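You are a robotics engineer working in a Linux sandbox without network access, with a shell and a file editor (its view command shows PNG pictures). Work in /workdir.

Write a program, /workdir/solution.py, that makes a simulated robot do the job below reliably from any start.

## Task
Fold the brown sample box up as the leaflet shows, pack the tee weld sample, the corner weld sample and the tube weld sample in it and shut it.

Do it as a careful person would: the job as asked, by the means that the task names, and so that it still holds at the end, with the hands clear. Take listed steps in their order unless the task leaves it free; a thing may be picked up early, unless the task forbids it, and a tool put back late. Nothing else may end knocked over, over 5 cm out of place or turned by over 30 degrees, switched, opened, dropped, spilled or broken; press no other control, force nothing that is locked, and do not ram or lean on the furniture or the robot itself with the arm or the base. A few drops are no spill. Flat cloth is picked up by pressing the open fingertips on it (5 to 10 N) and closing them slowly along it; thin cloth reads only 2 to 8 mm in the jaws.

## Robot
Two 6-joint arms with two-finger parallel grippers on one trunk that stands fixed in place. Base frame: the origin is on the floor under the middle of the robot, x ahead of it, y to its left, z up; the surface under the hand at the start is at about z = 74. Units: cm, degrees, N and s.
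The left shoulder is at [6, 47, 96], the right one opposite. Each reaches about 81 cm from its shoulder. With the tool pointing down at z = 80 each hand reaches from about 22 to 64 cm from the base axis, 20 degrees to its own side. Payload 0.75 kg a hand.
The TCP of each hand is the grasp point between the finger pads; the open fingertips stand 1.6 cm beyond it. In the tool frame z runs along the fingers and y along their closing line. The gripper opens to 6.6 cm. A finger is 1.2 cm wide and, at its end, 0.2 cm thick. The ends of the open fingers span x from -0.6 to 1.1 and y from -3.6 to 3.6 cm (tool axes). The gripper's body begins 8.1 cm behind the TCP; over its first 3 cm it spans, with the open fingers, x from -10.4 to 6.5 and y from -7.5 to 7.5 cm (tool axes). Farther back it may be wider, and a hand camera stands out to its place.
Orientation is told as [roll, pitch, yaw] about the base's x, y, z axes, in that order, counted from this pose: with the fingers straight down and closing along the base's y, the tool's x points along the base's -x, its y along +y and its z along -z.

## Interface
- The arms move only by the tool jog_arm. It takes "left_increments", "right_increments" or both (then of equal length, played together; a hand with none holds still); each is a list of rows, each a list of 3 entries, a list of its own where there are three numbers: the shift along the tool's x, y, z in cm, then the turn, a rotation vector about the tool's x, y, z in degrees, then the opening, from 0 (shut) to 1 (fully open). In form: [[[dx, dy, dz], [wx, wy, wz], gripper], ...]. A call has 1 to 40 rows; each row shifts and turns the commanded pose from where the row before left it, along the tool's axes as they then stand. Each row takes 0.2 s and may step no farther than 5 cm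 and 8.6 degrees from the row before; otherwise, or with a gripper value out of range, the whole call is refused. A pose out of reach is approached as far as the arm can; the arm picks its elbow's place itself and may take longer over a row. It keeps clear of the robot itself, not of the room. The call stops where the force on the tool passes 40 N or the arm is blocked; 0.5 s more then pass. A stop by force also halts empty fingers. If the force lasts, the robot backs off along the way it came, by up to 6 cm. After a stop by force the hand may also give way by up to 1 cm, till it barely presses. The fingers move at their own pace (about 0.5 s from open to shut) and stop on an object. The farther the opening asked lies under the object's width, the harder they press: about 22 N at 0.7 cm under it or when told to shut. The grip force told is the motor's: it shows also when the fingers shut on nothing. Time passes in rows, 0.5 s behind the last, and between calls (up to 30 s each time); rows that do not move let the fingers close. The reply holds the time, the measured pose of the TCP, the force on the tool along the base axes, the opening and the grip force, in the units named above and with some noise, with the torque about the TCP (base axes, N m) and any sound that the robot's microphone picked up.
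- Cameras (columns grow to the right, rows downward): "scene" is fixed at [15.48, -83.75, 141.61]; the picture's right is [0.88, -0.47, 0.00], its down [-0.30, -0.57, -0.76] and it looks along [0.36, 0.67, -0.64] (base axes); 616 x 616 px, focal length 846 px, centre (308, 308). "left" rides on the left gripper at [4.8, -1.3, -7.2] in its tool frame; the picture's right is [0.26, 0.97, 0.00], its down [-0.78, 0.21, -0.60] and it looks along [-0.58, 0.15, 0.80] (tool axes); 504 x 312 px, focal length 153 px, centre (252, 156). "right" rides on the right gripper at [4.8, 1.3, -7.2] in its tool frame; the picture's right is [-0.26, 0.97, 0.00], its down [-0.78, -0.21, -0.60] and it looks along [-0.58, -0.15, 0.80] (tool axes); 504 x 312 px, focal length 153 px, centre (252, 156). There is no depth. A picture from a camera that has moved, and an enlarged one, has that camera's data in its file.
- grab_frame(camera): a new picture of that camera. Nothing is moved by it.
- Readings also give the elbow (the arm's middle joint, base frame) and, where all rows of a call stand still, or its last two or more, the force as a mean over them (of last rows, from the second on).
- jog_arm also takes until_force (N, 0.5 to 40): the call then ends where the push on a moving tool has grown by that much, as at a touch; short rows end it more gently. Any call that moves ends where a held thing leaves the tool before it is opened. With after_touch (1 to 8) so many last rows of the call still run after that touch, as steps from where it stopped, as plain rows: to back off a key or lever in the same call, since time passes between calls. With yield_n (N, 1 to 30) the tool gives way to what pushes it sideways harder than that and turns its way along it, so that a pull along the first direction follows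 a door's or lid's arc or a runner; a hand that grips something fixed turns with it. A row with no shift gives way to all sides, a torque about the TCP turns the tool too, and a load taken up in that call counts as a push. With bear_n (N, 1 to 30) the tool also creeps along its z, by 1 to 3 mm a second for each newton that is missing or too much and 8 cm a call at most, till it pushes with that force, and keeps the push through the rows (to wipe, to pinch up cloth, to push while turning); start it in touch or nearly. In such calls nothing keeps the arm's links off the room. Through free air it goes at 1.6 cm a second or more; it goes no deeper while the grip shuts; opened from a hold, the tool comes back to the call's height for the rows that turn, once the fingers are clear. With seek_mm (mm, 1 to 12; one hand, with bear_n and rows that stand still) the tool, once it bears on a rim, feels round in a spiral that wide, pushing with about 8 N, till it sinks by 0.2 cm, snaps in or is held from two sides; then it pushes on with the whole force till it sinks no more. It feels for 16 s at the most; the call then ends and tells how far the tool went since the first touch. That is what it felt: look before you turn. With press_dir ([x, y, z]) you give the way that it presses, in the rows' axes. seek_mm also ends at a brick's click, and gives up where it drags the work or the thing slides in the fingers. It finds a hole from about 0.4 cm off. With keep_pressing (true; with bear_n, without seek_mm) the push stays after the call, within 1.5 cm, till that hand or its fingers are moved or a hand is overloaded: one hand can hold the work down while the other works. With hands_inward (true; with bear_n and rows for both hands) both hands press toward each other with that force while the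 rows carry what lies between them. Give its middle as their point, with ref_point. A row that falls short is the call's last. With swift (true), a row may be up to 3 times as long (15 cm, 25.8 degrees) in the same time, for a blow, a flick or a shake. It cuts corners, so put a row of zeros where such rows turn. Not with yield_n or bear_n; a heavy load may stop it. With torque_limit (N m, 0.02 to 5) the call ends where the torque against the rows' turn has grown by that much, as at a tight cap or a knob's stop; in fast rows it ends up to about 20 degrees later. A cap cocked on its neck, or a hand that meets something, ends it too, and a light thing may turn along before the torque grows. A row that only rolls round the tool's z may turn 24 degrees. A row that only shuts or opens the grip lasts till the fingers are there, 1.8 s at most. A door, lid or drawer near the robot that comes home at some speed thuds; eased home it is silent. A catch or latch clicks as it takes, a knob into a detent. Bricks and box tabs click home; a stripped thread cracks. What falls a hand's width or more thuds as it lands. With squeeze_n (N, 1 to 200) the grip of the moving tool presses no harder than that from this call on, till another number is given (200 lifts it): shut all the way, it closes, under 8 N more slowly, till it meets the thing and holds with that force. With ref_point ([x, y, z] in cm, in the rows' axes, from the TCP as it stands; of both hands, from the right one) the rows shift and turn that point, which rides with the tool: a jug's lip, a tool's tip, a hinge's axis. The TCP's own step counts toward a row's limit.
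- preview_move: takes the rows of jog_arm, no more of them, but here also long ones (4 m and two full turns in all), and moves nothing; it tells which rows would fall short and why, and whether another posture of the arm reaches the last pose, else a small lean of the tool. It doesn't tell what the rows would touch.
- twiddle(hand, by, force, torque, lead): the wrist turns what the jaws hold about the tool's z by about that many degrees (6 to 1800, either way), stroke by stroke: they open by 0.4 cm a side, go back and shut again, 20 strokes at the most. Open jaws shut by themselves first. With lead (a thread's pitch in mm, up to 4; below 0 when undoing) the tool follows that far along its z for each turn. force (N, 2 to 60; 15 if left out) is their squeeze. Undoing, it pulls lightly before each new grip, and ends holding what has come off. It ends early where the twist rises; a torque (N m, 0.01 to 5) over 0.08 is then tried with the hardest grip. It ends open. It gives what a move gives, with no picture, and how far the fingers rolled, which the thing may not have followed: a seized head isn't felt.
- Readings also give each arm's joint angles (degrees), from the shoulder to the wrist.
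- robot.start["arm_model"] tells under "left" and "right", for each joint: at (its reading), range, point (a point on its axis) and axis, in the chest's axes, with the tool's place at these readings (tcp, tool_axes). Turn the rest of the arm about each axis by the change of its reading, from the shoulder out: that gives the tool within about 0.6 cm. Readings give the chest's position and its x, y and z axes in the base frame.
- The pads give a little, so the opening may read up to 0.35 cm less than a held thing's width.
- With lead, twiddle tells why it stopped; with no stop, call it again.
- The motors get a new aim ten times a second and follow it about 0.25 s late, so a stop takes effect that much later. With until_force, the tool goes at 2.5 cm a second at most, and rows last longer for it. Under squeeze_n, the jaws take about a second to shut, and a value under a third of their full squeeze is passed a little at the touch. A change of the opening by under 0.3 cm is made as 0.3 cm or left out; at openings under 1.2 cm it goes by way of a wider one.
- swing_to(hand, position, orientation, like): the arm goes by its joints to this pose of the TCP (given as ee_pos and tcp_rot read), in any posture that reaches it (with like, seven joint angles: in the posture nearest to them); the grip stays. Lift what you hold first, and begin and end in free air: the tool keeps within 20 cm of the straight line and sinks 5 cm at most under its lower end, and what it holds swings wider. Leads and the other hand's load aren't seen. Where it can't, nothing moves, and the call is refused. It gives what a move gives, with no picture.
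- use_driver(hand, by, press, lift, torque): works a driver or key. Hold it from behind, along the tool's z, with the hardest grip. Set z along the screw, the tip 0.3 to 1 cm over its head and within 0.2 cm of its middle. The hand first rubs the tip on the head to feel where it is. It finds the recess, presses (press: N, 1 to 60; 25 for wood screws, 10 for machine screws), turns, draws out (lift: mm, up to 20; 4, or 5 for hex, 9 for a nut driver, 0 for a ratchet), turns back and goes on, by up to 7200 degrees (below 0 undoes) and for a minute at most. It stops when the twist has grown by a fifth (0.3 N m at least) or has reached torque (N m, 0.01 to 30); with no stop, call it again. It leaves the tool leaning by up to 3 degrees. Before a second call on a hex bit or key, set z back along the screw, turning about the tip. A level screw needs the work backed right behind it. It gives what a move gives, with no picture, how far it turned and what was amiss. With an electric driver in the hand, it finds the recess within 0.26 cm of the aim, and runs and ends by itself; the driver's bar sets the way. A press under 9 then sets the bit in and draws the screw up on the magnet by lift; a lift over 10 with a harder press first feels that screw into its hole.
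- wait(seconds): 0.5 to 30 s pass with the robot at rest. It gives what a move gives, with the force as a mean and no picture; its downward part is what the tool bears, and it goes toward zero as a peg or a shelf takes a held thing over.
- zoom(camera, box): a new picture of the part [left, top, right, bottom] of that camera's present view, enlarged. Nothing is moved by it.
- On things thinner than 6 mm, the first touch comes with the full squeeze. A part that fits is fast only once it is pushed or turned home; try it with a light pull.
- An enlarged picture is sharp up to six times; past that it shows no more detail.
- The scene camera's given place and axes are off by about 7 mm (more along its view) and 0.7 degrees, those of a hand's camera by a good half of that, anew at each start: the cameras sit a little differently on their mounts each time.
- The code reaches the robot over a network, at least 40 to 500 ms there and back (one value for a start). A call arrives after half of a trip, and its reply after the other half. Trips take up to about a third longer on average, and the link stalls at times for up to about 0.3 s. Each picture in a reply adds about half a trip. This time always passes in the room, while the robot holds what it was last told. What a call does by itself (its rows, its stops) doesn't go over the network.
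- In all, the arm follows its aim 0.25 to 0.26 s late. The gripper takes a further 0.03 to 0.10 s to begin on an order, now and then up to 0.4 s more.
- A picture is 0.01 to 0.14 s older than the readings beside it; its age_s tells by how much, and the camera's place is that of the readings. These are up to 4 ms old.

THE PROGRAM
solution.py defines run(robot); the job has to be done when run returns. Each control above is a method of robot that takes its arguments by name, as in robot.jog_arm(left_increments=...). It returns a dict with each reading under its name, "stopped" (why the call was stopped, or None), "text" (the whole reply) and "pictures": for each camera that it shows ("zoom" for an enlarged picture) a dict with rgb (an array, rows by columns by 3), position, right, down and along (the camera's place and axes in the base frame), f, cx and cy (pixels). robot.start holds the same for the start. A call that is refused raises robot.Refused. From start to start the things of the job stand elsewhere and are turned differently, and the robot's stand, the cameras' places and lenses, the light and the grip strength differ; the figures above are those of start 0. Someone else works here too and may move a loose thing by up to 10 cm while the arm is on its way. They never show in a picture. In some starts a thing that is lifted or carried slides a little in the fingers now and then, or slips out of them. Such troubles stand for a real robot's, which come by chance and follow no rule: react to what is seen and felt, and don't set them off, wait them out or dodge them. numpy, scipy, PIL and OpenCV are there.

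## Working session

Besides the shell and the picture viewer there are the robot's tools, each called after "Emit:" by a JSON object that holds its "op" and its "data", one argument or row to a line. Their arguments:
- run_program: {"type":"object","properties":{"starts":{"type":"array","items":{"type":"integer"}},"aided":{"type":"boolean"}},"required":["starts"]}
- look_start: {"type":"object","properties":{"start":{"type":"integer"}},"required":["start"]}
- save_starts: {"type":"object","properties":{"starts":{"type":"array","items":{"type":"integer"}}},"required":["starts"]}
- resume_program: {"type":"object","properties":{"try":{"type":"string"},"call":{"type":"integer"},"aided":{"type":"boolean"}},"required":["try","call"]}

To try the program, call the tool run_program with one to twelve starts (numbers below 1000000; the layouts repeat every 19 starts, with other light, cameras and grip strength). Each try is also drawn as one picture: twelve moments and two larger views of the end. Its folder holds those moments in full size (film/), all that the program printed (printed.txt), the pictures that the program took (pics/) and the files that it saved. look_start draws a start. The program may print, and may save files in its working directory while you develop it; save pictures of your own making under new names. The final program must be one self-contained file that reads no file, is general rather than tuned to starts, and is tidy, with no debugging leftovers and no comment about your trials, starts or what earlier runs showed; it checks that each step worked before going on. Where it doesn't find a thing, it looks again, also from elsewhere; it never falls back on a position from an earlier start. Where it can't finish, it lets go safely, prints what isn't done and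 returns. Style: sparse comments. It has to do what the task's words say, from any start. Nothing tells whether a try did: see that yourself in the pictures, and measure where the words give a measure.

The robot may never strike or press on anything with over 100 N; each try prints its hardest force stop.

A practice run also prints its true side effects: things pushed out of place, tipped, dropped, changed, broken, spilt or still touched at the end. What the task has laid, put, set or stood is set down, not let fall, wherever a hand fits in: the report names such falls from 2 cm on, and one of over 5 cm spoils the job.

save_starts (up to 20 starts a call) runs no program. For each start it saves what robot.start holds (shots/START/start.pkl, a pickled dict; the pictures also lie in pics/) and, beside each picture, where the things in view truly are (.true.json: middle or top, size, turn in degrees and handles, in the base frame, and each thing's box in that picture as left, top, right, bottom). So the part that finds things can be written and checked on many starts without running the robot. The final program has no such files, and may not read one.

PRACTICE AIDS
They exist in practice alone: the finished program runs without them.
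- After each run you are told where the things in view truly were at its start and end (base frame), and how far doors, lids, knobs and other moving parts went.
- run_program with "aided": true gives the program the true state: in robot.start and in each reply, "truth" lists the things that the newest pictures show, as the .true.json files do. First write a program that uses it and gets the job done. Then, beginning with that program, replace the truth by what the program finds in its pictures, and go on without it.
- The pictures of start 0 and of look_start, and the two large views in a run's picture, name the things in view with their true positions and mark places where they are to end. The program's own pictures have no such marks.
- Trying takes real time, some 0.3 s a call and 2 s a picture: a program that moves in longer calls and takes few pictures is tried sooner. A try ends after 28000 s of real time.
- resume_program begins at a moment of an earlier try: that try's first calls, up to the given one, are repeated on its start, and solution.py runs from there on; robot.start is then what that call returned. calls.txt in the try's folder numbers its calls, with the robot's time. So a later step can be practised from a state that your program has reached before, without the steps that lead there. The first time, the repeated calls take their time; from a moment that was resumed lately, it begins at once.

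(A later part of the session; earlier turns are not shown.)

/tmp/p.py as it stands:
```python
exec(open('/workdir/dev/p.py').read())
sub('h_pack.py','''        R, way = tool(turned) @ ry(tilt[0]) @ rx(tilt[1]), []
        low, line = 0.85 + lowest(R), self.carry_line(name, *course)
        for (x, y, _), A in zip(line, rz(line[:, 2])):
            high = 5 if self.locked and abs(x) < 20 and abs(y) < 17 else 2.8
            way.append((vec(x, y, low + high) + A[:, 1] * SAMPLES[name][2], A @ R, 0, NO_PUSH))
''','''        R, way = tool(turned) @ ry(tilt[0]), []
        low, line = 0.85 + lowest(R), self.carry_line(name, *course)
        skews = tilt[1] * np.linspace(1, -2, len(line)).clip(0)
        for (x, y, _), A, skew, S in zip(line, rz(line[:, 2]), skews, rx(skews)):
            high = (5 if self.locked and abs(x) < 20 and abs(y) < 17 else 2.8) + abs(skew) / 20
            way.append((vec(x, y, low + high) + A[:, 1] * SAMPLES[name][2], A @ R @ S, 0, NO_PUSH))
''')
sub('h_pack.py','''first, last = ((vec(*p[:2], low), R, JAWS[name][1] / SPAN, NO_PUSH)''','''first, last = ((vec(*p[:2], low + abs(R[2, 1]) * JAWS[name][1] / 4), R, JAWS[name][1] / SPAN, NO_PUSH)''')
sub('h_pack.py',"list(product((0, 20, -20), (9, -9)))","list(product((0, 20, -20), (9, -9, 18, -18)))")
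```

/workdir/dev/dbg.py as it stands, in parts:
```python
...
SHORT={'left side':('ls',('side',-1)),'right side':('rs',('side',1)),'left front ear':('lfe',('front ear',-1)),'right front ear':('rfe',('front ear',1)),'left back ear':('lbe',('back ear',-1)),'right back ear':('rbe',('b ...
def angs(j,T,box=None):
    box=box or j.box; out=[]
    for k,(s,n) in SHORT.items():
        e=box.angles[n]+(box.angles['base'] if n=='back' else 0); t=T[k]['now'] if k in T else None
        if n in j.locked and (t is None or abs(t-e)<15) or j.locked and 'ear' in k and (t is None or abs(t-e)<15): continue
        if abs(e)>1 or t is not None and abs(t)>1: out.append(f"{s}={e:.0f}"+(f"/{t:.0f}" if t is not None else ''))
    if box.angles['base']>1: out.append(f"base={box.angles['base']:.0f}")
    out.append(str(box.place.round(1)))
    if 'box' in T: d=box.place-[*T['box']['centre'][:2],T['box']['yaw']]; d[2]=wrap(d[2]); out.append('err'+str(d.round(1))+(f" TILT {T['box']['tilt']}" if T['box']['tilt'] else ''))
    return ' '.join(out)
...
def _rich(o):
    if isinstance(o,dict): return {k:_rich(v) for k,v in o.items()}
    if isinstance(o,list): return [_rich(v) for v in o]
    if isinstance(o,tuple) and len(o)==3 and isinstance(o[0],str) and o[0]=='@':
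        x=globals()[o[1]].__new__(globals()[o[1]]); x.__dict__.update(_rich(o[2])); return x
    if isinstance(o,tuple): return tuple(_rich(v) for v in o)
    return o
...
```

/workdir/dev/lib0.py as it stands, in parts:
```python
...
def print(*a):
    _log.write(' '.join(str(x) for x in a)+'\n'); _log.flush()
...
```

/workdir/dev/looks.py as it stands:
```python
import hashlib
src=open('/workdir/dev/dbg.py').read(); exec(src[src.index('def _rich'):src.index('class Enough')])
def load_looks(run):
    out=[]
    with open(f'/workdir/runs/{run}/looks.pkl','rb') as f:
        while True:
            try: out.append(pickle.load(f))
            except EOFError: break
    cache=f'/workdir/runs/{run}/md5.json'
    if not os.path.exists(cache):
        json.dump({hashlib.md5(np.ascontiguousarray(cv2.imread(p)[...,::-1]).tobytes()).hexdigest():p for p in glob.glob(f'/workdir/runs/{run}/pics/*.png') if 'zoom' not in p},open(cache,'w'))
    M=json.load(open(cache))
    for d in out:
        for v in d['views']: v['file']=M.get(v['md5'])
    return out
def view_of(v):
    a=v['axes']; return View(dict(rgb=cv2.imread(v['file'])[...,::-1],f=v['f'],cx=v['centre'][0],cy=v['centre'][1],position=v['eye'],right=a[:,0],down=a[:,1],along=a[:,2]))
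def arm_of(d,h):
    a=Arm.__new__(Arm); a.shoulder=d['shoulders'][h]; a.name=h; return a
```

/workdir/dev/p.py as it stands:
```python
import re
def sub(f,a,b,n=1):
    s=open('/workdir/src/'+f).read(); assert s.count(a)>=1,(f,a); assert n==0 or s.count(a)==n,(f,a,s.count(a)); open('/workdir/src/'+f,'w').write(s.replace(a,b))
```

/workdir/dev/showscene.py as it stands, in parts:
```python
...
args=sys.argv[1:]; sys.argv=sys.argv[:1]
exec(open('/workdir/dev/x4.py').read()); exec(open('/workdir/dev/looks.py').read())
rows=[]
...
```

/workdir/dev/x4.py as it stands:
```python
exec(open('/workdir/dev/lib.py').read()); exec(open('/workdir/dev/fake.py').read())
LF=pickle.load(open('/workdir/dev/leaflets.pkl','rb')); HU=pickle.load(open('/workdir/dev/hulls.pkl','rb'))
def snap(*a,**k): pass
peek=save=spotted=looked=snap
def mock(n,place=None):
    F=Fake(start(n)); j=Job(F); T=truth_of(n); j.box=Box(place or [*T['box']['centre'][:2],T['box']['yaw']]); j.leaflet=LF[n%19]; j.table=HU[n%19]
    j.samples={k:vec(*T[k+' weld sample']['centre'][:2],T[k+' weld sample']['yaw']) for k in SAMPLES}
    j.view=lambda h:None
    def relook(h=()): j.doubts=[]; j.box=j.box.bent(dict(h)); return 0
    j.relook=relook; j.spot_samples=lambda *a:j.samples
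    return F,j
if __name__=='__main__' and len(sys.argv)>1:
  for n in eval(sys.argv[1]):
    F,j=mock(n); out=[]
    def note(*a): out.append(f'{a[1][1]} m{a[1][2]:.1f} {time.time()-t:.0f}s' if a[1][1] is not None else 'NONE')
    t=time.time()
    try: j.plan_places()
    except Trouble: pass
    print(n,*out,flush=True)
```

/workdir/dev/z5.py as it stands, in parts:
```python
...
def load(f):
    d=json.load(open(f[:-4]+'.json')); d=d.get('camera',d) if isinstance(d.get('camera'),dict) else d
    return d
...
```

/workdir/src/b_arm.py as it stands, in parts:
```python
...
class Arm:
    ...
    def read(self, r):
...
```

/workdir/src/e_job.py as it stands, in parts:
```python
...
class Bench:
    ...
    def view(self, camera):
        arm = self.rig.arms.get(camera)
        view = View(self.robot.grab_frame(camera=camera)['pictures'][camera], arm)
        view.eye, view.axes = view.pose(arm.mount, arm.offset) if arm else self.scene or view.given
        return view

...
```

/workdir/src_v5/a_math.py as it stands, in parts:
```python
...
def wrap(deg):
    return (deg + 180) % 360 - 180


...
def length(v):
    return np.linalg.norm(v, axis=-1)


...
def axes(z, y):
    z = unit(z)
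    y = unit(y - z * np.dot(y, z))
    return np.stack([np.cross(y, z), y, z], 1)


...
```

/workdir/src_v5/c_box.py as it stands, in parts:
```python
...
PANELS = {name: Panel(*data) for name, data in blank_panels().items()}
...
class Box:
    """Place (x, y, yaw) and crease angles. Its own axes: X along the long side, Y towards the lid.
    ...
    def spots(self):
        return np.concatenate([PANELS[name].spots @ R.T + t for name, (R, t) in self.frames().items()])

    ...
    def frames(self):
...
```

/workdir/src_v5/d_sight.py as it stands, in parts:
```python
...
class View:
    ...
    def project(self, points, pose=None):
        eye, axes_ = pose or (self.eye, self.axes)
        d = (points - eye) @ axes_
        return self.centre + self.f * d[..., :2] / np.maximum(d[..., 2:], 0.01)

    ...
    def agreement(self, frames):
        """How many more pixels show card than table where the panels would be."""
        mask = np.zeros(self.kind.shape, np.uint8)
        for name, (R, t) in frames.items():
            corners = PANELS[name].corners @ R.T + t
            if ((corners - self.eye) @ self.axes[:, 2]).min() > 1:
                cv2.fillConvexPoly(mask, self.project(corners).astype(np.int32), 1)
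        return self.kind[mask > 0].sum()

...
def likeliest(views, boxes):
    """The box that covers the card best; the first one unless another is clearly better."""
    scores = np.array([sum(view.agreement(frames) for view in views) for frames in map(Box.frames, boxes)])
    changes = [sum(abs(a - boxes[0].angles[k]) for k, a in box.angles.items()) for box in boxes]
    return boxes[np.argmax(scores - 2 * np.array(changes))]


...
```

```bash
cd /workdir && cat src/f_fold.py
```

```text
# ---------------------------------------------------------------- the tray

SIDES = (1, -1)
FLIPS = (1, -1)
TILTS = (0, 10, -10, 20, -20)
EARS = [(name, s) for s in (-1, 1) for name in ('back ear', 'front ear')]
WALLS = {name: 88 for name in [('side', 1), ('side', -1), *EARS]}
TRAY = {name: 90 for name in ('front', 'top', 'inner', ('side', 1), ('side', -1), ('front ear', 1), ('front ear', -1))}
FRONT_STANCES = [{'front': f, 'top': t, 'inner': i} for f, t, i in product(range(35, 96, 12), range(0, 91, 15), range(0, 91, 15))]
STANCES = [{'base': 0, 'back': a} for a in range(0, 72, 8)] + [{'base': a, 'back': 0} for a in range(24, 72, 8)]
TILT_STEPS = vec(0, 14, 32, 62, 92)
DRAG_SPOTS = {'base': list(product((-6, 0, 6), (-3, 3))), 'lid': list(product((-6, 0, 6), (12, 17))), 'front': list(product((-6, 0, 6), [-7.6])),
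              ('side', -1): [(-11, 0)], ('side', 1): [(11, 0)]}


def resistance(width, angle, radius):
    """The force, at this radius, that bends a fresh crease of this width to the angle."""
    return 0.0165 * width * min(angle, 9 + 0.4 * angle) / radius


class Plane:
    """The upright plane across a crease: u runs outward from the crease, z up."""

    def __init__(self, origin, outward, flip, tilt):
        self.origin, self.outward, self.out, self.flip, self.tilt = vec(*origin, 0), outward, bearing(outward), flip, tilt
        self.floor = 0.11 + 0.5 * abs(sin(tilt))

    def __repr__(self): return 'Plane%s' % ((self.origin[0], self.flip, self.tilt),)  # debug
    def vector(self, u, z):
        return self.out * u + UP * z

    def finger(self, u, z, lean=8, gap=SPAN, push=(0, 0), outer=True):
        """The waypoint that puts the outer (or inner) fingertip at (u, z), the jaws closing in this plane."""
        R = tool(self.outward + 90 * self.flip, lean, self.outward) @ ry(self.tilt * self.flip)
        p = self.origin + self.vector(u, z) + self.vector(-cos(lean), sin(lean)) * gap / 2 * (1 if outer else -1)
        return p, R, gap / SPAN, self.vector(*push)

    def outer(self, box, arm):
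        """Where the outer fingertip is, as (u, z)."""
        p, R = arm.pose()
        tips = box.local([p + R[:, 1] * arm.gap / 2, p - R[:, 1] * arm.gap / 2]) - self.origin
        return vec(*max((tip @ self.out, tip[2]) for tip in tips))

    def under_edge(self, reach, steps):
        """The outer finger leads a panel's edge up: per step the angle, how far the tip reaches below the edge, and the push."""
        return [self.finger(reach + 0.5, z) for z in (5, self.floor)] + [
            self.finger(reach * cos(a) + 0.15 * sin(a) - 0.14 * below, self.floor + reach * sin(a) - below, push=(-force, 0)) for a, below, force in steps]

    def on_face(self, radius, angle, force=0):
        c, s = cos(angle), sin(angle)
        return self.finger(radius * c - 0.15 * s, self.floor + radius * s + 0.15 * c, push=(-force * s, force * c))


def plane_ways(way, origins, outward, tilts=TILTS, check=slice(None, None, 2), dislike=0.04):
    planes = [Plane(origin, outward, flip, tilt) for origin, flip, tilt in product(origins, FLIPS, tilts)]
    return Ways(way, lambda plane: abs(plane.tilt) * dislike, planes, check=check)


class Folder(Surveyor):
    def pick_edge(self, hand, plane, reach, angle, force):
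        """Lifts a flat panel by friction on its cut edge, so that it stays off the table when let go. Gives the table's height."""
        arm, start = self.rig[hand], reach + 0.4
        self.go(**{hand: plane.finger(start, 1.3)}, free=True)
        for depth in (0.5, 0.9):
            self.go(**{hand: plane.finger(start, plane.floor - depth)}, step=0.5)
            table = plane.outer(self.box, arm)[1]
            if table > plane.floor - depth + 0.25:
                break
        depth = np.clip(arm.fk(arm.q + arm.give(arm.q, 5 * UP))[0][2] - arm.fk(arm.q)[0][2], 0.3, 0.65)
        self.go(**{hand: plane.finger(start - 0.6, table - depth, 8, SPAN - 1.2, (-force - 1, 0))}, rest=2)
        note('table', table, depth, 'edge', plane.outer(self.box, arm))
        self.go(**{hand: plane.finger(start - 0.65, table + 0.6, 8, SPAN - 1.2, (-force - 1, 0))}, step=0.11, gently=True)
        way = [plane.finger(start - 0.6 - reach * (1 - cos(a)) - a / 150, table + reach * sin(a), 8, SPAN - 1.2, (-force * cos(a), 0))
               for a in np.linspace(14, angle, 6)]
        self.go(**{hand: way}, step=reach / 20, gently=True)
        peek(self, 'lifted')
        self.go(**{hand: [plane.finger(reach * cos(0.7 * angle) + 0.3, reach * sin(0.8 * angle)), plane.finger(reach + 0.6, 1.5)]}, step=0.8)
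        return table

    def side_way(self, plane):
        steps = ((7, 0.5, 2), (14, 0.7, 3), (22, 0.85, 3), (32, 1, 3), (45, 1.2, 2.8), (60, 1.2, 2.2), (75, 1.1, 2))
        return plane.under_edge(HEIGHT, steps) + [plane.on_face(2.9, a, force) for a, force in ((90, 2), (105, 2), (120, 2), (135, 2.5), (150, 4))]

    def side_plan(self, s):
        return (plane_ways(self.side_way, [(s * SIDE_X, 0)], 90 - 90 * s, check=slice(1, None, 3), dislike=0.09),
                tip_holds([(-3 * s, 0), (-6 * s, 0)], 90 + 90 * s))

    def fold_side(self, s):
        """Folds a side well past upright and holds it there a while, so that it springs back to upright."""
        hand, plane = self.set_up(*self.side_plan(s))
        name, way, peak, table = ('side', s), self.side_way(plane), 150, 0
        if self.box.angles[name] < 10:
            self.doubts = [any_angle(name, 0, 40)]
            table = self.pick_edge(hand, plane, HEIGHT, 42, min(5 + 2 * self.whim, 9))
            self.relook({name: 14})
            if self.box.angles[name] < 8:
                return
        self.doubts = [[{name: a, ('front ear', s): -20 * (a > 70), ('back ear', s): -20 * (a > 70)} for a in range(0, 121, 8)]]
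        self.go(**{hand: way[1]}, step=0.6)
        self.go(**{hand: way[2:]}, step=0.5)
        for force in (6, 8, 10, 12, 14, 14, 14):
            u, z = plane.outer(self.box, self.rig[hand])
            angle = np.degrees(np.arctan2(z - table - HALF_CARD, u)) % 360
            if angle > peak - 2:
                break
            self.go(**{hand: plane.on_face(2.9, peak, force)}, rest=3)
        peek(self, 'peak', angle, force)
        self.go(**{hand: plane.on_face(2.9, peak, 3)})
        self.rig.wait(15)
        self.go(**{hand: [plane.on_face(3, a) for a in (130, 110, 90)] + [plane.finger(2, z) for z in (3.5, 7)]})
        self.relook(self.doubts[0][11])

    def ear_way(self, name, flip, tilt):
        """The jaws take the corner between side and ear, turn with it and squeeze it flat. They rise, to keep the ear off the card."""
        way, radius, s, t = [], 2.7, name[1], PANELS[name].away[1]
        for a in (min(self.box.angles[name], -32) - 30, -25, 0, 25, 50, 75, 100, 120, 138, 152, 172 if t > 0 else 162):
            along, face = vec(-s * sin(a), t * cos(a), 0), vec(s * cos(a), t * sin(a), 0)
            on_ear = radius * along + np.interp(a, (0, 90, 172), (0.6, 0.5, 0.15)) * face
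            on_side = vec(s * np.interp(a, (0, 60, 120, 172), (1.8, 1.3, 0.5, 0.15)), -t * radius, 0)
            across = on_ear - on_side
            towards = np.degrees(np.arctan2(-across[0] * s * t, across[1] * s * t))
            push = -face * resistance(3.4, max(a, 0), radius) * (a < 110)
            way.append((vec(s * SIDE_X, t * EAR_Y, np.interp(a, (-25, 75), (1.1, 2.3))) + (on_ear + on_side) / 2, tool(towards + 90 - 90 * flip, tilt, towards),
                        min(1, length(across) / SPAN), push))
        return [(way[0][0] + UP * 4, *way[0][1:])] + way

    def ear_plan(self, name):
        s = name[1]
        return (Ways(partial(self.ear_way, name), lambda flip, tilt: (15 - tilt) / 20, FLIPS, (15, 8, 0), check=slice(1, None, 2)),
                tip_holds([(-6 * s, 0), (-6 * s, -9), (-6 * s, 12)], 90 + 90 * s))

    def fold_ear(self, name):
        hand, *kind = self.set_up(*self.ear_plan(name))
        way = self.ear_way(name, *kind)
        self.doubts = [any_angle(name, -32, 112)]
        self.go(**{hand: way[1]}, free=True)
        self.go(**{hand: way[2:] + [(None, None, 0)] * (name[0] == 'back ear')}, step=0.6, rest=2)
        peek(self, 'flat', self.rig[hand].gap, self.tip(hand) - way[-1][0])
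        folded = self.rig[hand].gap > 0.4 and length(self.tip(hand) - way[-1][0]) < 2
        back = [(p, R, grip, NO_PUSH) for p, R, grip, _ in way[-3:-8:-1]]
        self.go(**{hand: back + [(back[-1][0] + UP * 4,)]}, step=1.2)
        self.relook({name: 96 if folded else 0})
        if not folded:
            self.box = self.box.bent({name: min(self.box.angles[name], 30)})

    def right_way(self, s, facing, lean, towards):
        R = tool(facing, lean, 90 - 90 * s + towards)
        return [(vec(s * (SIDE_X + u), 0, z), R, 0, vec(-s * force, 0, 0)) for u, z, force in ((3, 6, 0), (3, 3, 0), (0, 3, 1), (2.5, 3, 0), (2.5, 7, 0))]

    def right_plan(self):
        return *(Ways(partial(self.right_way, s), lambda facing, lean, towards: (lean == 15) * 0.3 - abs(sin(facing)) * 0.3,
                      range(0, 360, 45), (15, 30), (-45, 0, 45), check=slice(1, 3)) for s in SIDES), True

    def right_sides(self):
        """Pushes both sides upright at once, so that their edges stop the front wall."""
        plan = self.right_plan()
        hand, *kinds = self.agree(*plan)
        ways = {h: ways.way(*kind) for h, ways, kind in zip((hand, OTHER[hand]), plan, kinds)}
        self.let_go()
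        self.hover(**{h: way[0] for h, way in ways.items()})
        self.doubts = [any_angle('front', 32, 96)]
        self.relook()
        self.go(**{h: way[1] for h, way in ways.items()}, free=True)
        self.go(**{h: way[2:] for h, way in ways.items()}, step=0.6)
        self.doubts = [any_angle(('side', s), 70, 102) for s in SIDES]
        self.relook()

    def tilt_way(self, name, s, flip, lean):
        """The jaws hold a side and rear the base up about the crease of the front or back wall. Should they slip, the ear stops them."""
        t, crease = PANELS[name].away[1], PANELS[name].pivot
        p, R = vec(s * SIDE_X, 4.2 * t, 2.1), tool(90 * flip, lean, -90 * t)
        way = [(crease + A @ (p - crease), A @ R, 0, vec(0, t * along, -down))
               for A, along, down in zip(rx(-t * TILT_STEPS), (0, 0, 2, 1.5, 0), (0, 0, 7, 7, 2))]
        return [(p + vec(0, -t, z), R, 0.45, NO_PUSH) for z in (7, 0)] + way

    def tilt_plan(self, name):
        crease, card = PANELS[name].pivot, self.box.local(self.box.spots())
        card = card[card @ PANELS[name].away < 0] - crease
        return Ways(partial(self.tilt_way, name), lambda s, flip, lean: abs(lean - 35) / 20, SIDES, FLIPS, (50, 45, 40, 35, 30),
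                    card=crease + card @ rx(PANELS[name].away[1] * np.r_[0, 0, TILT_STEPS])), WATCHES

    def raise_wall(self, name):
        """Creases the front or back wall against the table; it comes up when the base is set down again."""
        hand, *kind = self.set_up(*self.tilt_plan(name))
        way, self.doubts = self.tilt_way(name, *kind), [STANCES if name == 'back' else any_angle(name, 0, 72)]
        self.go(**{hand: [way[1], (*way[2][:2], 0.45)]}, free=True)
        self.go(**{hand: way[2]}, rest=4)
        self.go(**{hand: way[3:]}, spin=4)
        peek(self, 'peak', self.tip(hand) - way[-1][0], self.rig.reply[hand + '_grip_force'])
        self.rig.wait(10)
        self.go(**{hand: [(*point[:3], NO_PUSH) for point in way[:1:-1]]}, step=1.2, spin=4, rest=2)
        self.go(**{hand: [(None, None, 0.45), (), (), way[1], way[0]]})
        self.relook({name: 44})

    def roll_way(self, plane):
        """One finger leads the inner wall over and slips off its edge; the other keeps the front wall just short of upright."""
        def lead(front, bent, at, lean, slack, push):
            top, slope = min(0.85 * bent, 90), front + bent
            u, z = (HEIGHT * bearing(front) + 0.68 * bearing(front + top) + at * bearing(slope) + HALF_CARD * bearing(slope - 90))[:2]
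            gap = (HALF_CARD - u * sin(front) + z * cos(front)) / sin(front + lean) + slack + (4.2 - z) * max(cos(front + lean), 0)
            return plane.finger(u, z + HALF_CARD, lean, np.clip(gap, 0, SPAN), push, outer=False)

        front, bent = self.box.angles['front'], min(self.box.angles['top'] + self.box.angles['inner'], 100)
        if bent < 62:
            way = [lead(f, max(b, bent), *rest) for f, b, *rest in (
                (min(front, 50) - 10, 0, 2.7, 32, 1.5, (0, 0)), (70, 12, 2.7, 32, 1.5, (-0.7, 0)), (90, 35, 2.7, 32, 1.5, (-1.5, -0.5)),
                (91, 55, 2.9, 30, 1.2, (-1.2, -1)), (89, 70, 2.6, 28, 1.3, (-0.5, -2.5)), (85, 84, 2.5, 25, 1.1, (0.5, -3.5)))]
        else:  # the top is creased already, so the outer finger has to stand the wall up
            way = [plane.finger(2.7 * cos(a) + HALF_CARD, 2.7 * sin(a), 44, gap, (-force, 0))
                   for a, gap, force in ((min(front, 55) - 10, SPAN, 0), (70, SPAN, 2), (88, SPAN, 4), (88, 5.4, 4))]
            way += [lead(89, bent, 2.5, 36, 0.2, (-3, -1)), lead(88, bent + 15, 2.5, 28, 0.4, (-1.5, -3.5))]
        way += [lead(f, max(b, bent + 22), *rest) for f, b, *rest in (
            (85, 102, 2.3, 18, 0.9, (0.5, -4.5)), (86, 120, 2.5, 10, 0.6, (0.5, -5)),
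            (88, 138, 2.8, 2, 0.3, (0.5, -5)), (89, 145, 3.3, -4, 0.2, (0.5, -4)))]
        p, R, grip, _ = way[0]
        way[:0] = [(p + plane.vector(2.2, z), R, grip, NO_PUSH) for z in (5, 0.5)]
        return way + [plane.finger(u, z + plane.floor, -4, gap, push, outer=False) for u, z, gap, push in (
            (-2.85, 0.5, 3.2, (0, -3)), (-0.85, 0.7, 0.9, (-1.5, 0)), (-0.85, 0.7, 0.9, (0, -30)))]

    def roll_plan(self):
        return (plane_ways(self.roll_way, [(x, -WALL_Y) for x in (2, 0, -2)], -90, check=[0, 1, 4, 6, 8, 10, 12, 14]),
                tip_holds([(-2, 4), (2, 4), (-5, 3), (5, 3)], 90))

    def roll_front(self):
        """Rolls the front wall over the ears, pinches it and presses the tabs into their slots."""
        hand, plane = self.set_up(*self.roll_plan())
        way, arm = self.roll_way(plane)[:-1], self.rig[hand]
        self.doubts = [FRONT_STANCES]
        self.go(**{hand: way[1]}, free=True)
        self.go(**{hand: way[2:5]}, step=0.5, spin=4)
        peek(self, 'up', self.tip(hand) - way[4][0])
        self.go(**{hand: way[5:8]}, step=0.5, spin=4)
        peek(self, 'over', self.tip(hand) - way[7][0], arm.gap - way[7][2] * SPAN)
        self.go(**{hand: way[8:-3]}, step=0.4, spin=4)
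        peek(self, 'half', self.tip(hand) - way[-4][0], arm.gap - way[-4][2] * SPAN)
        self.go(**{hand: way[-3:-1]}, step=0.4, spin=4)
        for _ in range(3):
            high = self.tip(hand)[2] - way[-2][0][2]
            peek(self, 'down', self.tip(hand) - way[-2][0], arm.gap - way[-2][2] * SPAN)
            if high < 0.25:
                break
            if high > 2:
                raise Trouble('the inner wall does not go down')
            self.go(**{hand: (self.box.local(arm.goal[0]) - UP * min(high, 0.6),)}, step=0.3)
        self.rig.heard = ''
        self.go(**{hand: [way[-1], (None, None, 0)]}, step=0.15, rest=1)
        peek(self, 'closed', arm.gap, self.tip(hand) - way[-1][0])
        for force in (20, 28, 30, 30):
            if self.rig.heard.count('click') < 2 and 0.55 < arm.gap < 2.2:
                self.go(**{hand: (None, None, None, (0, 0, -force))}, rest=5)
        p = self.tip(hand)
        self.go(**{hand: [(p, None, None, NO_PUSH), (None, None, 0.6), (p + UP * 7,)]})
        if 'click' in self.rig.heard:
            self.box, self.locked, self.doubts = self.box.bent(TRAY), list(TRAY), []
        else:
            self.rig.wait(8)
        self.relook()

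    def drag_way(self, place, hand, spot, facing):
        """A fingertip, pressed on the card, goes along with it to a place."""
        R = self.box.axes.T @ tool(facing, 20, 110 * self.rig[hand].side)
        points = [self.box.local(self.box.towards(place, t).world(spot + UP * (2 * HALF_CARD + lowest(R)))) for t in np.linspace(0, 1, 7)]
        return [(p, R, 0, (0.3 * d / max(length(d), 0.01) - UP) * self.press) for p, d in zip(points, np.gradient(points, axis=0))]

    def stroke(self, place):
        """The fingertips' ways for one drag to a place: with both hands or, if the blank need not turn, with one. Or None."""
        spots, options = [vec(*spot, 0) for name, some in DRAG_SPOTS.items() if self.box.angles.get(name, 0) < 10 for spot in some], []
        for h in HANDS:
            ways = Ways(partial(self.drag_way, place, h), lambda spot, facing: abs(facing) / 200, spots, (0, 60, -60, 120, -120), check=slice(0, None, 2))
            kinds, bodies, margins = self.postures(h, ways)
            margins = np.minimum(margins, apart(bodies[:, 0, 0], self.card_balls(above=1)))
            options.append([(h, ways.kinds[k], b, min(m, 3), ways.cost[k]) for k, b, m in zip(kinds, bodies, margins) if m > 0])
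        best, choice = -np.inf, ()
        for left, right in product(*options):
            spread = length(left[1][0] - right[1][0])
            bonus = min(spread, 24) / 6 - left[4] - right[4]
            if spread > 11 and min(left[3], right[3]) + bonus > best:
                least = min(left[3], right[3], apart(left[2], right[2]).min())
                if least > 0.3 and least + bonus > best:
                    best, choice = least + bonus, (left, right)
        if not choice and abs(wrap(place[2] - self.box.place[2])) < 1:
            choice = sorted(options[0] + options[1], key=lambda o: o[4] - o[3] + length(o[1][0] - MIDDLE) / 5)[:1]
        return {h: self.drag_way(place, h, *kind) for h, kind, *_ in choice}

    def drag_stops(self, place):
        """The places by which the blank gets to a place without touching the leaflet: straight, or turning where there is room."""
        def leeway(box):
            return min(apart(self.card_balls(box), self.leaflet), 2 * self.inland(box.world(MIDDLE)) - 12)

        best, goal = (np.inf, None), Box(place, self.box.angles)
        least, ends = min(leeway(self.box), leeway(goal), 2) - 0.3, [box.world(MIDDLE) for box in (self.box, goal)]
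        for shift in sorted(product(range(-9, 10, 3), range(-9, 10, 3), [0]), key=length):
            middle = ends[1] + shift
            turning = [centred(middle, box.place[2]).bent(box.angles) for box in (self.box, goal)]
            for boxes in ([self.box, goal], [self.box, *turning, goal])[int(length(ends[1] - ends[0]) > 10):]:
                if all(leeway(a.towards(b.place, t)) > least for a, b in zip(boxes, boxes[1:]) for t in np.linspace(0, 1, 13)):
                    return [b.place for a, b in zip(boxes, boxes[1:]) if a.off(b.place) > 1]
        raise Trouble('there is no room to turn the blank')

    def drag(self, place):
        """One stroke of the blank's way to a place."""
        stop = (self.drag_stops(place) or [place])[0]
        turn_left = abs(wrap(stop[2] - self.box.place[2]))
        stops = [self.box.towards(stop, 1 / parts).place for parts in np.ceil(turn_left / 65 + 0.01) + np.arange(3)]
        for stop_now in stops + [centred(Box(stop).world(MIDDLE), self.box.place[2]).place]:
            ways = self.stroke(stop_now)
            if ways:
                break
        else:
            raise Trouble('the hands cannot drag the blank')
        note('drag', {h: w[0][0][:2] for h, w in ways.items()}, stop_now)
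        self.let_go()
        self.hover(**{h: (ways[h][0][0] + UP * 6, *ways[h][0][1:]) if h in ways else self.local_aside(h) for h in HANDS})
        if self.relook() > 2:
            raise Trouble('the blank has moved')
        self.go(**{h: (way[0][0] + UP,) for h, way in ways.items()}, free=True)
        self.go(**{h: [way[0][:3], (None, None, None, -self.press * UP)] for h, way in ways.items()}, step=0.5)
        self.go(**ways, step=0.9)
        for _ in range(3):
            misses = {h: (self.box.world(way[-1][0]) - self.rig[h].pose()[0]) * [1, 1, 0] for h, way in ways.items()}
            note('  misses', *misses.values())
            if max(map(length, misses.values())) > 0.3:
                self.rig.move({h: [(self.rig[h].goal[0] + miss,)] for h, miss in misses.items()}, step=0.8)
        self.go(**{h: [(self.tip(h) + UP * z, None, None, -force * UP) for z, force in ((0, self.press), (1, 0), (8, 0))] for h in ways})
        wanted, self.box = self.box.off(stop_now), Box(stop_now, self.box.angles)
        if self.relook() > 0.6 * wanted:
            self.press = min(self.press + 2, 12)
        note('  dragged', wanted, self.box.off(stop_now), self.press)

    def local_aside(self, hand):
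        p, R, grip = self.aside(hand)
        return self.box.local(p), self.box.axes.T @ R, grip
```

```bash
cd /workdir && cat dev/lib.py | head -30; cat > dev/x20.py <<'EOF'
# offline relook on recorded looks: x20.py TAG runs...   -> /tmp/rl_TAG_run.pkl
import sys
args=sys.argv[1:]; sys.argv=sys.argv[:1]
exec(open('/workdir/dev/x4.py').read()); exec(open('/workdir/dev/looks.py').read())
exec(src[src.index('SHORT='):src.index('def angs')])
cv2.setNumThreads(1)
tag=args[0]
for run in args[1:]:
    out=[]
    for d in load_looks(run):
        if any(v['file'] is None for v in d['views']) or len(d['views'])<3: continue
        j=Bench.__new__(Bench); j.box=_rich(d['box']); j.doubts=list(d['doubts']); j.locked=d['locked']
        V={v['cam']:view_of(v) for v in d['views']}; j.view=lambda c:V[c]; L=[]
        def looked(j,views,box,matched,missed,wide): L.append((int(matched),int(missed)))
        t=time.time()
        try: Bench.relook(j,d['hoped']); ok=True
        except Trouble: ok=False
        T=d['truth']; errs={s:j.box.angles[n]+(j.box.angles['base'] if n=='back' else 0)-T[k]['now'] for k,(s,n) in SHORT.items() if k in T}
        if 'box' in T:
            e=j.box.place-[*T['box']['centre'][:2],T['box']['yaw']]; e[2]=wrap(e[2]); errs.update(xy=length(e[:2]) if not T['box']['tilt'] else 0,yaw=e[2],base=j.box.angles['base']-T['box']['tilt'])
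        out.append(dict(run=run,n=d['n']+3,by=d['by'],ok=ok,L=L,errs=errs,t=time.time()-t,locked=bool(d['locked']),doubts=len(d['doubts'])))
    pickle.dump(out,open(f'/tmp/rl_{tag}_{run}.pkl','wb')); print(run,len(out),round(sum(o['t'] for o in out)),flush=True)
EOF
cat > dev/x21.py <<'EOF'
import sys,glob,pickle,numpy as np
for tag in sys.argv[1:]:
    O=[o for f in sorted(glob.glob(f'/tmp/rl_{tag}_*.pkl')) for o in pickle.load(open(f,'rb'))]
    def bad(o): return {k:round(float(v),1) for k,v in o['errs'].items() if abs(v)>({'xy':1.8,'yaw':5,'base':8,'bw':8,'lid':10}.get(k,25 if k[-1]=='e' else 18))and not(o['locked'] and k in('lbe','rbe','wt','iw','lfe','rfe'))}
    print(tag,len(O),'rejected',sum(not o['ok'] for o in O),'bad',sum(o['ok'] and bool(bad(o)) for o in O),'passes',np.bincount([len(o['L']) for o in O]),'time',round(sum(o['t'] for o in O)))
    if len(sys.argv)==2:
        for o in O:
            if not o['ok'] or len(o['L'])>1 or any(k[-1]!='e' or k=='base' for k in bad(o)): print(o['run'],o['n'],o['by'],'' if o['ok'] else 'REJ',o['L'],bad(o))
EOF
export OMP_NUM_THREADS=1 OPENBLAS_NUM_THREADS=1; (python3 dev/x20.py old 099_start{69,70,71,72,73,74} & python3 dev/x20.py old 099_start{75,76,77,78,79,80}; wait); python3 dev/x21.py old | cut -c1-200
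```

```text
import sys,os,glob,pickle,json
def note(*a): print(*a)
for _f in sorted(glob.glob('/workdir/src/*.py')): exec(compile(open(_f).read().replace('angle > 155','angle > 955'),_f,'exec'))
np.set_printoptions(precision=2,suppress=True,linewidth=200)
def start(n): return pickle.load(open(f'/workdir/shots/{n}/start.pkl','rb'))
def newest(): return max(glob.glob('/workdir/runs/*'),key=os.path.getmtime)
import time
def truth_of(n):
    t=json.load(open(f'/workdir/shots/{n}/pics/000_scene.true.json'))['things']
    for k in ('left','right'): t+=json.load(open(f'/workdir/shots/{n}/pics/000_{k}.true.json'))['things']
    return {x['name'].replace('brown sample box ','').replace('brown sample box','box'):x for x in t}
def draw(v,box,k=1):
    im=cv2.resize(v.rgb.astype(np.uint8),None,fx=k,fy=k,interpolation=cv2.INTER_CUBIC)
    i,f,uv,n,_=v.outline(box.frames()); off,ok=v.edges(uv,n,2)
    for u,o,g in zip(uv,off,ok): cv2.circle(im,(int(u[0]*k),int(u[1]*k)),1,(0,255,0) if g and abs(o)<1.2 else (255,0,0),-1)
    return im
def sheet(ims,cols,w=None,path='/tmp/m.png'):
    if w: ims=[cv2.resize(i,(w,int(i.shape[0]*w/i.shape[1])),interpolation=cv2.INTER_AREA) for i in ims]
    H=max(i.shape[0] for i in ims);W=max(i.shape[1] for i in ims); out=np.zeros((H*((len(ims)+cols-1)//cols),W*cols,3),np.uint8)
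    for k,i in enumerate(ims): out[k//cols*H:k//cols*H+i.shape[0],k%cols*W:k%cols*W+i.shape[1]]=i
    cv2.imwrite(path,out[...,::-1])
099_start69 70 14
099_start75 78 20
099_start76 69 20
099_start70 69 39
099_start71 65 19
099_start77 63 45
099_start72 64 14
099_start73 62 17
099_start78 50 28
099_start79 65 14
099_start74 63 22
099_start80 69 18
old 787 rejected 23 bad 23 passes [  0 751  11  25] time 268
099_start69 48 drag  [(84, 315), (414, 6)] {}
099_start69 59 drag  [(81, 291), (400, 6)] {}
099_start69 73 drag  [(60, 389), (418, 9)] {}
099_start69 338 recover  [(503, 32)] {'wt': -47.4, 'iw': 43.1}
099_start69 342 right_sides  [(404, 4)] {'wt': -47.4, 'iw': 43.1}
099_start69 347 right_sides  [(436, 4)] {'wt': -47.8, 'iw': 41.2}
099_start69 351 set_up  [(542, 12)] {'wt': -39.1, 'iw': 48.7}
099_start69 565 shut  [(279, 66)] {'bw': -13.6, 'lid': 16.5, 'fl': -41.8}
099_start69 578 shut  [(508, 3)] {'fl': -31.9}
099_start70 536 crease  [(350, 94)] {'bw': -35.9, 'base': -35.8}
099_start70 540 set_up REJ [(121, 295), (89, 152), (54, 155)] {'bw': -37.2}
099_start70 546 recover REJ [(279, 292), (34, 303), (48, 290)] {}
099_start70 549 insist REJ [(278, 285), (37, 306), (33, 303)] {}
099_start70 554 recover REJ [(287, 287), (38, 320), (44, 302)] {}
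099_start70 557 insist REJ [(280, 284), (35, 322), (45, 287)] {}
099_start70 562 recover REJ [(288, 286), (35, 319), (42, 287)] {}
099_start70 565 insist REJ [(285, 287), (36, 277), (30, 304)] {}
099_start70 570 recover REJ [(288, 282), (31, 273), (28, 294)] {}
099_start71 103 drag  [(47, 391), (346, 19)] {}
099_start71 128 drag  [(61, 325), (353, 11)] {}
099_start71 455 set_up  [(129, 64), (129, 64), (127, 37)] {}
099_start71 579 shut  [(471, 39)] {'fl': -38.6}
099_start72 577 shut  [(509, 8)] {'fl': -48.4}
099_start73 515 shut  [(293, 51)] {'bw': -10.3, 'lid': 13.5, 'fl': -37.1}
099_start73 528 shut  [(566, 1)] {'fl': -30.8}
099_start74 405 crease REJ [(223, 139), (206, 165), (226, 133)] {'fl': -32.3}
099_start74 524 shut  [(520, 9)] {'fl': -30.6}
099_start75 623 shut  [(351, 3)] {'lw': 18.5}
099_start75 636 shut REJ [(315, 210), (386, 201), (410, 202)] {'bw': 24.7, 'lid': 12.8}
099_start75 642 recover  [(615, 94)] {'bw': 8.5}
099_start76 72 drag  [(61, 286), (361, 7)] {}
099_start76 86 drag  [(42, 413), (292, 26)] {}
099_start76 571 shut  [(213, 64)] {'bw': -11.7, 'lid': 14.1, 'fl': -19.5}
099_start77 493 shut  [(51, 407), (288, 4)] {}
099_start77 507 shut REJ [(0, 392), (0, 0), (0, 0)] {'xy': 4.3, 'yaw': 48.9}
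099_start77 512 recover REJ [(0, 665), (0, 101), (0, 97)] {'xy': 4.3, 'yaw': 48.9}
099_start77 515 insist REJ [(0, 663), (0, 102), (0, 98)] {'xy': 4.3, 'yaw': 48.9}
099_start77 520 recover REJ [(0, 664), (0, 102), (0, 99)] {'xy': 4.3, 'yaw': 48.9}
099_start77 523 insist REJ [(0, 664), (0, 103), (0, 96)] {'xy': 4.3, 'yaw': 48.9}
099_start77 528 recover REJ [(0, 663), (0, 101), (0, 100)] {'xy': 4.3, 'yaw': 48.9}
099_start77 531 insist REJ [(0, 663), (0, 100), (0, 94)] {'xy': 4.3, 'yaw': 48.9}
099_start77 536 recover REJ [(0, 665), (0, 99), (0, 96)] {'xy': 4.3, 'yaw': 48.9}
099_start78 260 recover  [(507, 24)] {'wt': 23.9, 'iw': -29.1}
099_start78 264 right_sides  [(357, 2)] {'wt': 24.0, 'iw': -28.7}
099_start78 269 right_sides  [(367, 1)] {'wt': 24.0, 'iw': -28.5}
099_start78 273 set_up  [(468, 4)] {'wt': 24.7, 'iw': -27.4}
099_start78 328 carry  [(274, 145), (272, 130), (237, 48)] {}
099_start78 347 set_up REJ [(151, 91), (151, 91), (149, 91)] {}
099_start78 358 set_up REJ [(150, 93), (150, 93), (150, 93)] {}
099_start78 369 set_up REJ [(157, 94), (157, 94), (157, 94)] {}
099_start78 380 set_up REJ [(143, 134), (143, 134), (144, 138)] {}
099_start78 391 set_up REJ [(150, 93), (150, 93), (156, 94)] {}
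099_start80 62 drag  [(63, 374), (418, 18)] {}
099_start80 73 drag  [(98, 269), (412, 7)] {}
099_start80 87 drag  [(154, 207), (399, 20)] {}
```

```bash
cd /workdir && rm -rf src_v6 && cp -r src src_v6 && python3 - <<'EOF'
exec(open('/workdir/dev/p.py').read())
sub('d_sight.py','''            corners = PANELS[name].corners @ R.T + t
            if ((corners - self.eye) @ self.axes[:, 2]).min() > 1:
                cv2.fillConvexPoly(mask, self.project(corners).astype(np.int32), 1)
''','''            points = PANELS[name].corners @ R.T + t
            if ((points - self.eye) @ self.axes[:, 2]).min() < 1:
                points = np.r_[points, PANELS[name].rim @ R.T + t]
                points = points[(points - self.eye) @ self.axes[:, 2] > 1]
            if len(points):
                cv2.fillConvexPoly(mask, cv2.convexHull(self.project(points).astype(np.int32)), 1)
''')
EOF
export OMP_NUM_THREADS=1 OPENBLAS_NUM_THREADS=1; (python3 dev/x20.py clip 099_start{69,70,71,72,73,74} & python3 dev/x20.py clip 099_start{75,76,77,78,79,80}; wait) >/dev/null; python3 dev/x21.py clip | cut -c1-200 | grep -v 'start77.*REJ\|drag\|start70 5[4-9]\|start70 570'
```

```text
clip 787 rejected 23 bad 24 passes [  0 751  11  25] time 367
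099_start69 338 recover  [(503, 32)] {'wt': -47.4, 'iw': 43.1}
099_start69 342 right_sides  [(404, 4)] {'wt': -47.4, 'iw': 43.1}
099_start69 347 right_sides  [(436, 4)] {'wt': -47.8, 'iw': 41.2}
099_start69 351 set_up  [(542, 12)] {'wt': -39.1, 'iw': 48.7}
099_start69 578 shut  [(508, 3)] {'fl': -31.9}
099_start70 536 crease  [(394, 24)] {'bw': -8.4, 'base': -8.2}
099_start71 455 set_up  [(129, 64), (129, 64), (127, 40)] {}
099_start71 579 shut  [(471, 39)] {'fl': -38.6}
099_start72 577 shut  [(509, 8)] {'fl': -48.4}
099_start73 515 shut  [(293, 51)] {'bw': -10.3, 'lid': 13.5, 'fl': -37.1}
099_start73 528 shut  [(566, 1)] {'fl': -30.8}
099_start74 524 shut  [(520, 9)] {'fl': -30.6}
099_start75 455 crease  [(517, 18)] {'rw': 19.8}
099_start75 600 shut REJ [(331, 147), (331, 146), (330, 146)] {'bw': 15.3}
099_start75 623 shut  [(351, 3)] {'lw': 18.5}
099_start75 636 shut REJ [(315, 210), (386, 201), (410, 202)] {'bw': 24.7, 'lid': 12.8}
099_start75 642 recover  [(615, 94)] {'bw': 8.5}
099_start76 571 shut  [(213, 64)] {'bw': -11.7, 'lid': 14.1, 'fl': -19.5}
099_start77 493 shut  [(60, 350), (181, 48)] {'bw': -19.3, 'lid': 25.3, 'fl': -24.4}
099_start78 260 recover  [(507, 24)] {'wt': 23.9, 'iw': -29.1}
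099_start78 264 right_sides  [(357, 2)] {'wt': 24.0, 'iw': -28.7}
099_start78 269 right_sides  [(367, 1)] {'wt': 24.0, 'iw': -28.5}
099_start78 273 set_up  [(468, 4)] {'wt': 24.7, 'iw': -27.4}
099_start78 328 carry  [(274, 145), (274, 145), (249, 48)] {}
099_start78 347 set_up REJ [(151, 91), (151, 91), (149, 91)] {}
099_start78 358 set_up REJ [(150, 93), (150, 93), (150, 93)] {}
099_start78 369 set_up REJ [(157, 94), (157, 94), (157, 94)] {}
099_start78 380 set_up REJ [(143, 134), (143, 134), (144, 138)] {}
099_start78 391 set_up REJ [(150, 93), (150, 93), (156, 94)] {}
```

```bash
cd /workdir && ls runs/*/looks.pkl | sed 's/_start.*//' | uniq -c; cat > dev/x21.py <<'EOF'
import sys,glob,pickle,numpy as np
V='-v' in sys.argv
for tag in [a for a in sys.argv[1:] if a!='-v']:
    O=[o for f in sorted(glob.glob(f'/tmp/rl_{tag}_*.pkl')) for o in pickle.load(open(f,'rb'))]
    O=[o for o in O if not(o['run']=='099_start77' and o['n']>500 or o['run']=='099_start70' and o['n']>540)]
    def bad(o): return {k:round(float(v),1) for k,v in o['errs'].items() if abs(v)>({'xy':1.8,'yaw':5,'base':8,'bw':8,'lid':10}.get(k,25 if k[-1]=='e' else 18))and not(o['locked'] and k in('lbe','rbe','wt','iw','lfe','rfe'))}
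    print(tag,len(O),'rejected',sum(not o['ok'] for o in O),'bad',sum(o['ok'] and bool(bad(o)) for o in O),'passes',np.bincount([len(o['L']) for o in O]),'time',round(sum(o['t'] for o in O)))
    print('   rms',*[f"{k}={np.sqrt(np.mean([o['errs'][k]**2 for o in O if o['ok'] and k in o['errs'] and not(o['locked'] and k[-1]=='e' and k!='base')])):.2f}" for k in 'xy yaw ls rs lfe rfe lbe rbe fw bw base lid lw rw fl'.split()])
    if V:
        for o in O:
            if not o['ok'] or len(o['L'])>1 and o['by']!='drag' or any(k not in('wt','iw') for k in bad(o)): print(o['run'],o['n'],o['by'],'' if o['ok'] else 'REJ',o['L'],bad(o))
EOF
cat > dev/rl.sh <<'EOF'
export OMP_NUM_THREADS=1 OPENBLAS_NUM_THREADS=1; cd /workdir
(python3 dev/x20.py $1 099_start{69,70,71,72,73,74} & python3 dev/x20.py $1 099_start{75,76,77,78,79,80}; wait) >/dev/null
EOF
python3 - <<'EOF'
exec(open('/workdir/dev/p.py').read())
sub('d_sight.py','''        mask = np.zeros(self.kind.shape, np.uint8)
        for name, (R, t) in frames.items():
            points = PANELS[name].corners @ R.T + t
''','''        mask, nearest = np.zeros(self.kind.shape, np.uint8), 20
        for name, (R, t) in frames.items():
            points = PANELS[name].corners @ R.T + t
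''') if 0 else None
sub('d_sight.py','''    scores = np.array([sum(view.agreement(frames) for view in views) for frames in map(Box.frames, boxes)])
''','''    weights = [min(length(boxes[0].spots() - view.eye).min() / 18, 1)**2 for view in views]
    scores = np.array([[view.agreement(frames) for view in views] for frames in map(Box.frames, boxes)]) @ weights
''')
EOF
bash dev/rl.sh w1; python3 dev/x21.py old clip; python3 dev/x21.py w1 -v
```

```text
     10 runs/094
     10 runs/095
      1 runs/096
      1 runs/097
     12 runs/098
     12 runs/099
old 772 rejected 8 bad 23 passes [  0 751  11  10] time 215
   rms xy=0.51 yaw=0.75 ls=2.79 rs=2.41 lfe=8.68 rfe=3.76 lbe=4.22 rbe=4.40 fw=0.74 bw=1.91 base=1.47 lid=1.41 lw=2.92 rw=4.00 fl=5.00
clip 772 rejected 8 bad 24 passes [  0 751  11  10] time 307
   rms xy=0.51 yaw=0.75 ls=2.79 rs=2.41 lfe=8.68 rfe=3.76 lbe=4.22 rbe=4.31 fw=0.74 bw=1.48 base=0.75 lid=1.61 lw=2.85 rw=4.05 fl=4.79
w1 772 rejected 9 bad 24 passes [  0 750  11  11] time 307
   rms xy=0.51 yaw=0.75 ls=2.78 rs=2.41 lfe=8.68 rfe=3.73 lbe=4.13 rbe=4.31 fw=0.74 bw=1.33 base=0.74 lid=1.30 lw=2.79 rw=4.02 fl=4.54
099_start69 565 shut  [(314, 54)] {'bw': -13.6, 'lid': 16.4}
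099_start69 578 shut  [(508, 3)] {'fl': -31.9}
099_start70 536 crease  [(394, 24)] {'bw': -8.4, 'base': -8.2}
099_start70 540 set_up REJ [(121, 295), (70, 146), (41, 146)] {'bw': -37.2}
099_start71 455 set_up  [(129, 64), (129, 64), (128, 36)] {}
099_start71 579 shut  [(471, 39)] {'fl': -38.6}
099_start72 564 shut  [(348, 25)] {'fl': -18.0}
099_start72 577 shut  [(509, 8)] {'fl': -48.4}
099_start73 528 shut  [(566, 1)] {'fl': -30.8}
099_start74 524 shut  [(520, 9)] {'fl': -30.6}
099_start75 455 crease  [(517, 18)] {'rw': 19.8}
099_start75 600 shut REJ [(331, 147), (331, 146), (330, 146)] {'bw': 15.3}
099_start75 613 shut REJ [(374, 165), (336, 266), (336, 261)] {'bw': 30.3}
099_start75 623 shut  [(344, 3)] {'lw': 18.5}
099_start75 636 shut REJ [(315, 210), (386, 201), (410, 203)] {'bw': 24.7, 'lid': 12.8}
099_start75 642 recover  [(615, 94)] {'bw': 8.5}
099_start76 241 recover  [(548, 1)] {'lfe': -60.0}
099_start76 245 drag  [(282, 9)] {'lfe': -60.0}
099_start76 255 drag  [(338, 11)] {'lfe': -59.6}
099_start76 259 set_up  [(345, 2)] {'lfe': -59.6}
099_start76 571 shut  [(209, 75)] {'bw': -13.5, 'lid': 16.2, 'fl': -24.0}
099_start77 493 shut  [(60, 350), (287, 4)] {}
099_start78 328 carry  [(274, 145), (274, 145), (249, 48)] {}
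099_start78 347 set_up REJ [(151, 91), (151, 91), (149, 91)] {}
099_start78 358 set_up REJ [(150, 93), (150, 93), (150, 93)] {}
099_start78 369 set_up REJ [(157, 94), (157, 94), (157, 94)] {}
099_start78 380 set_up REJ [(143, 134), (143, 134), (144, 155)] {}
099_start78 391 set_up REJ [(150, 93), (150, 93), (153, 93)] {}
```

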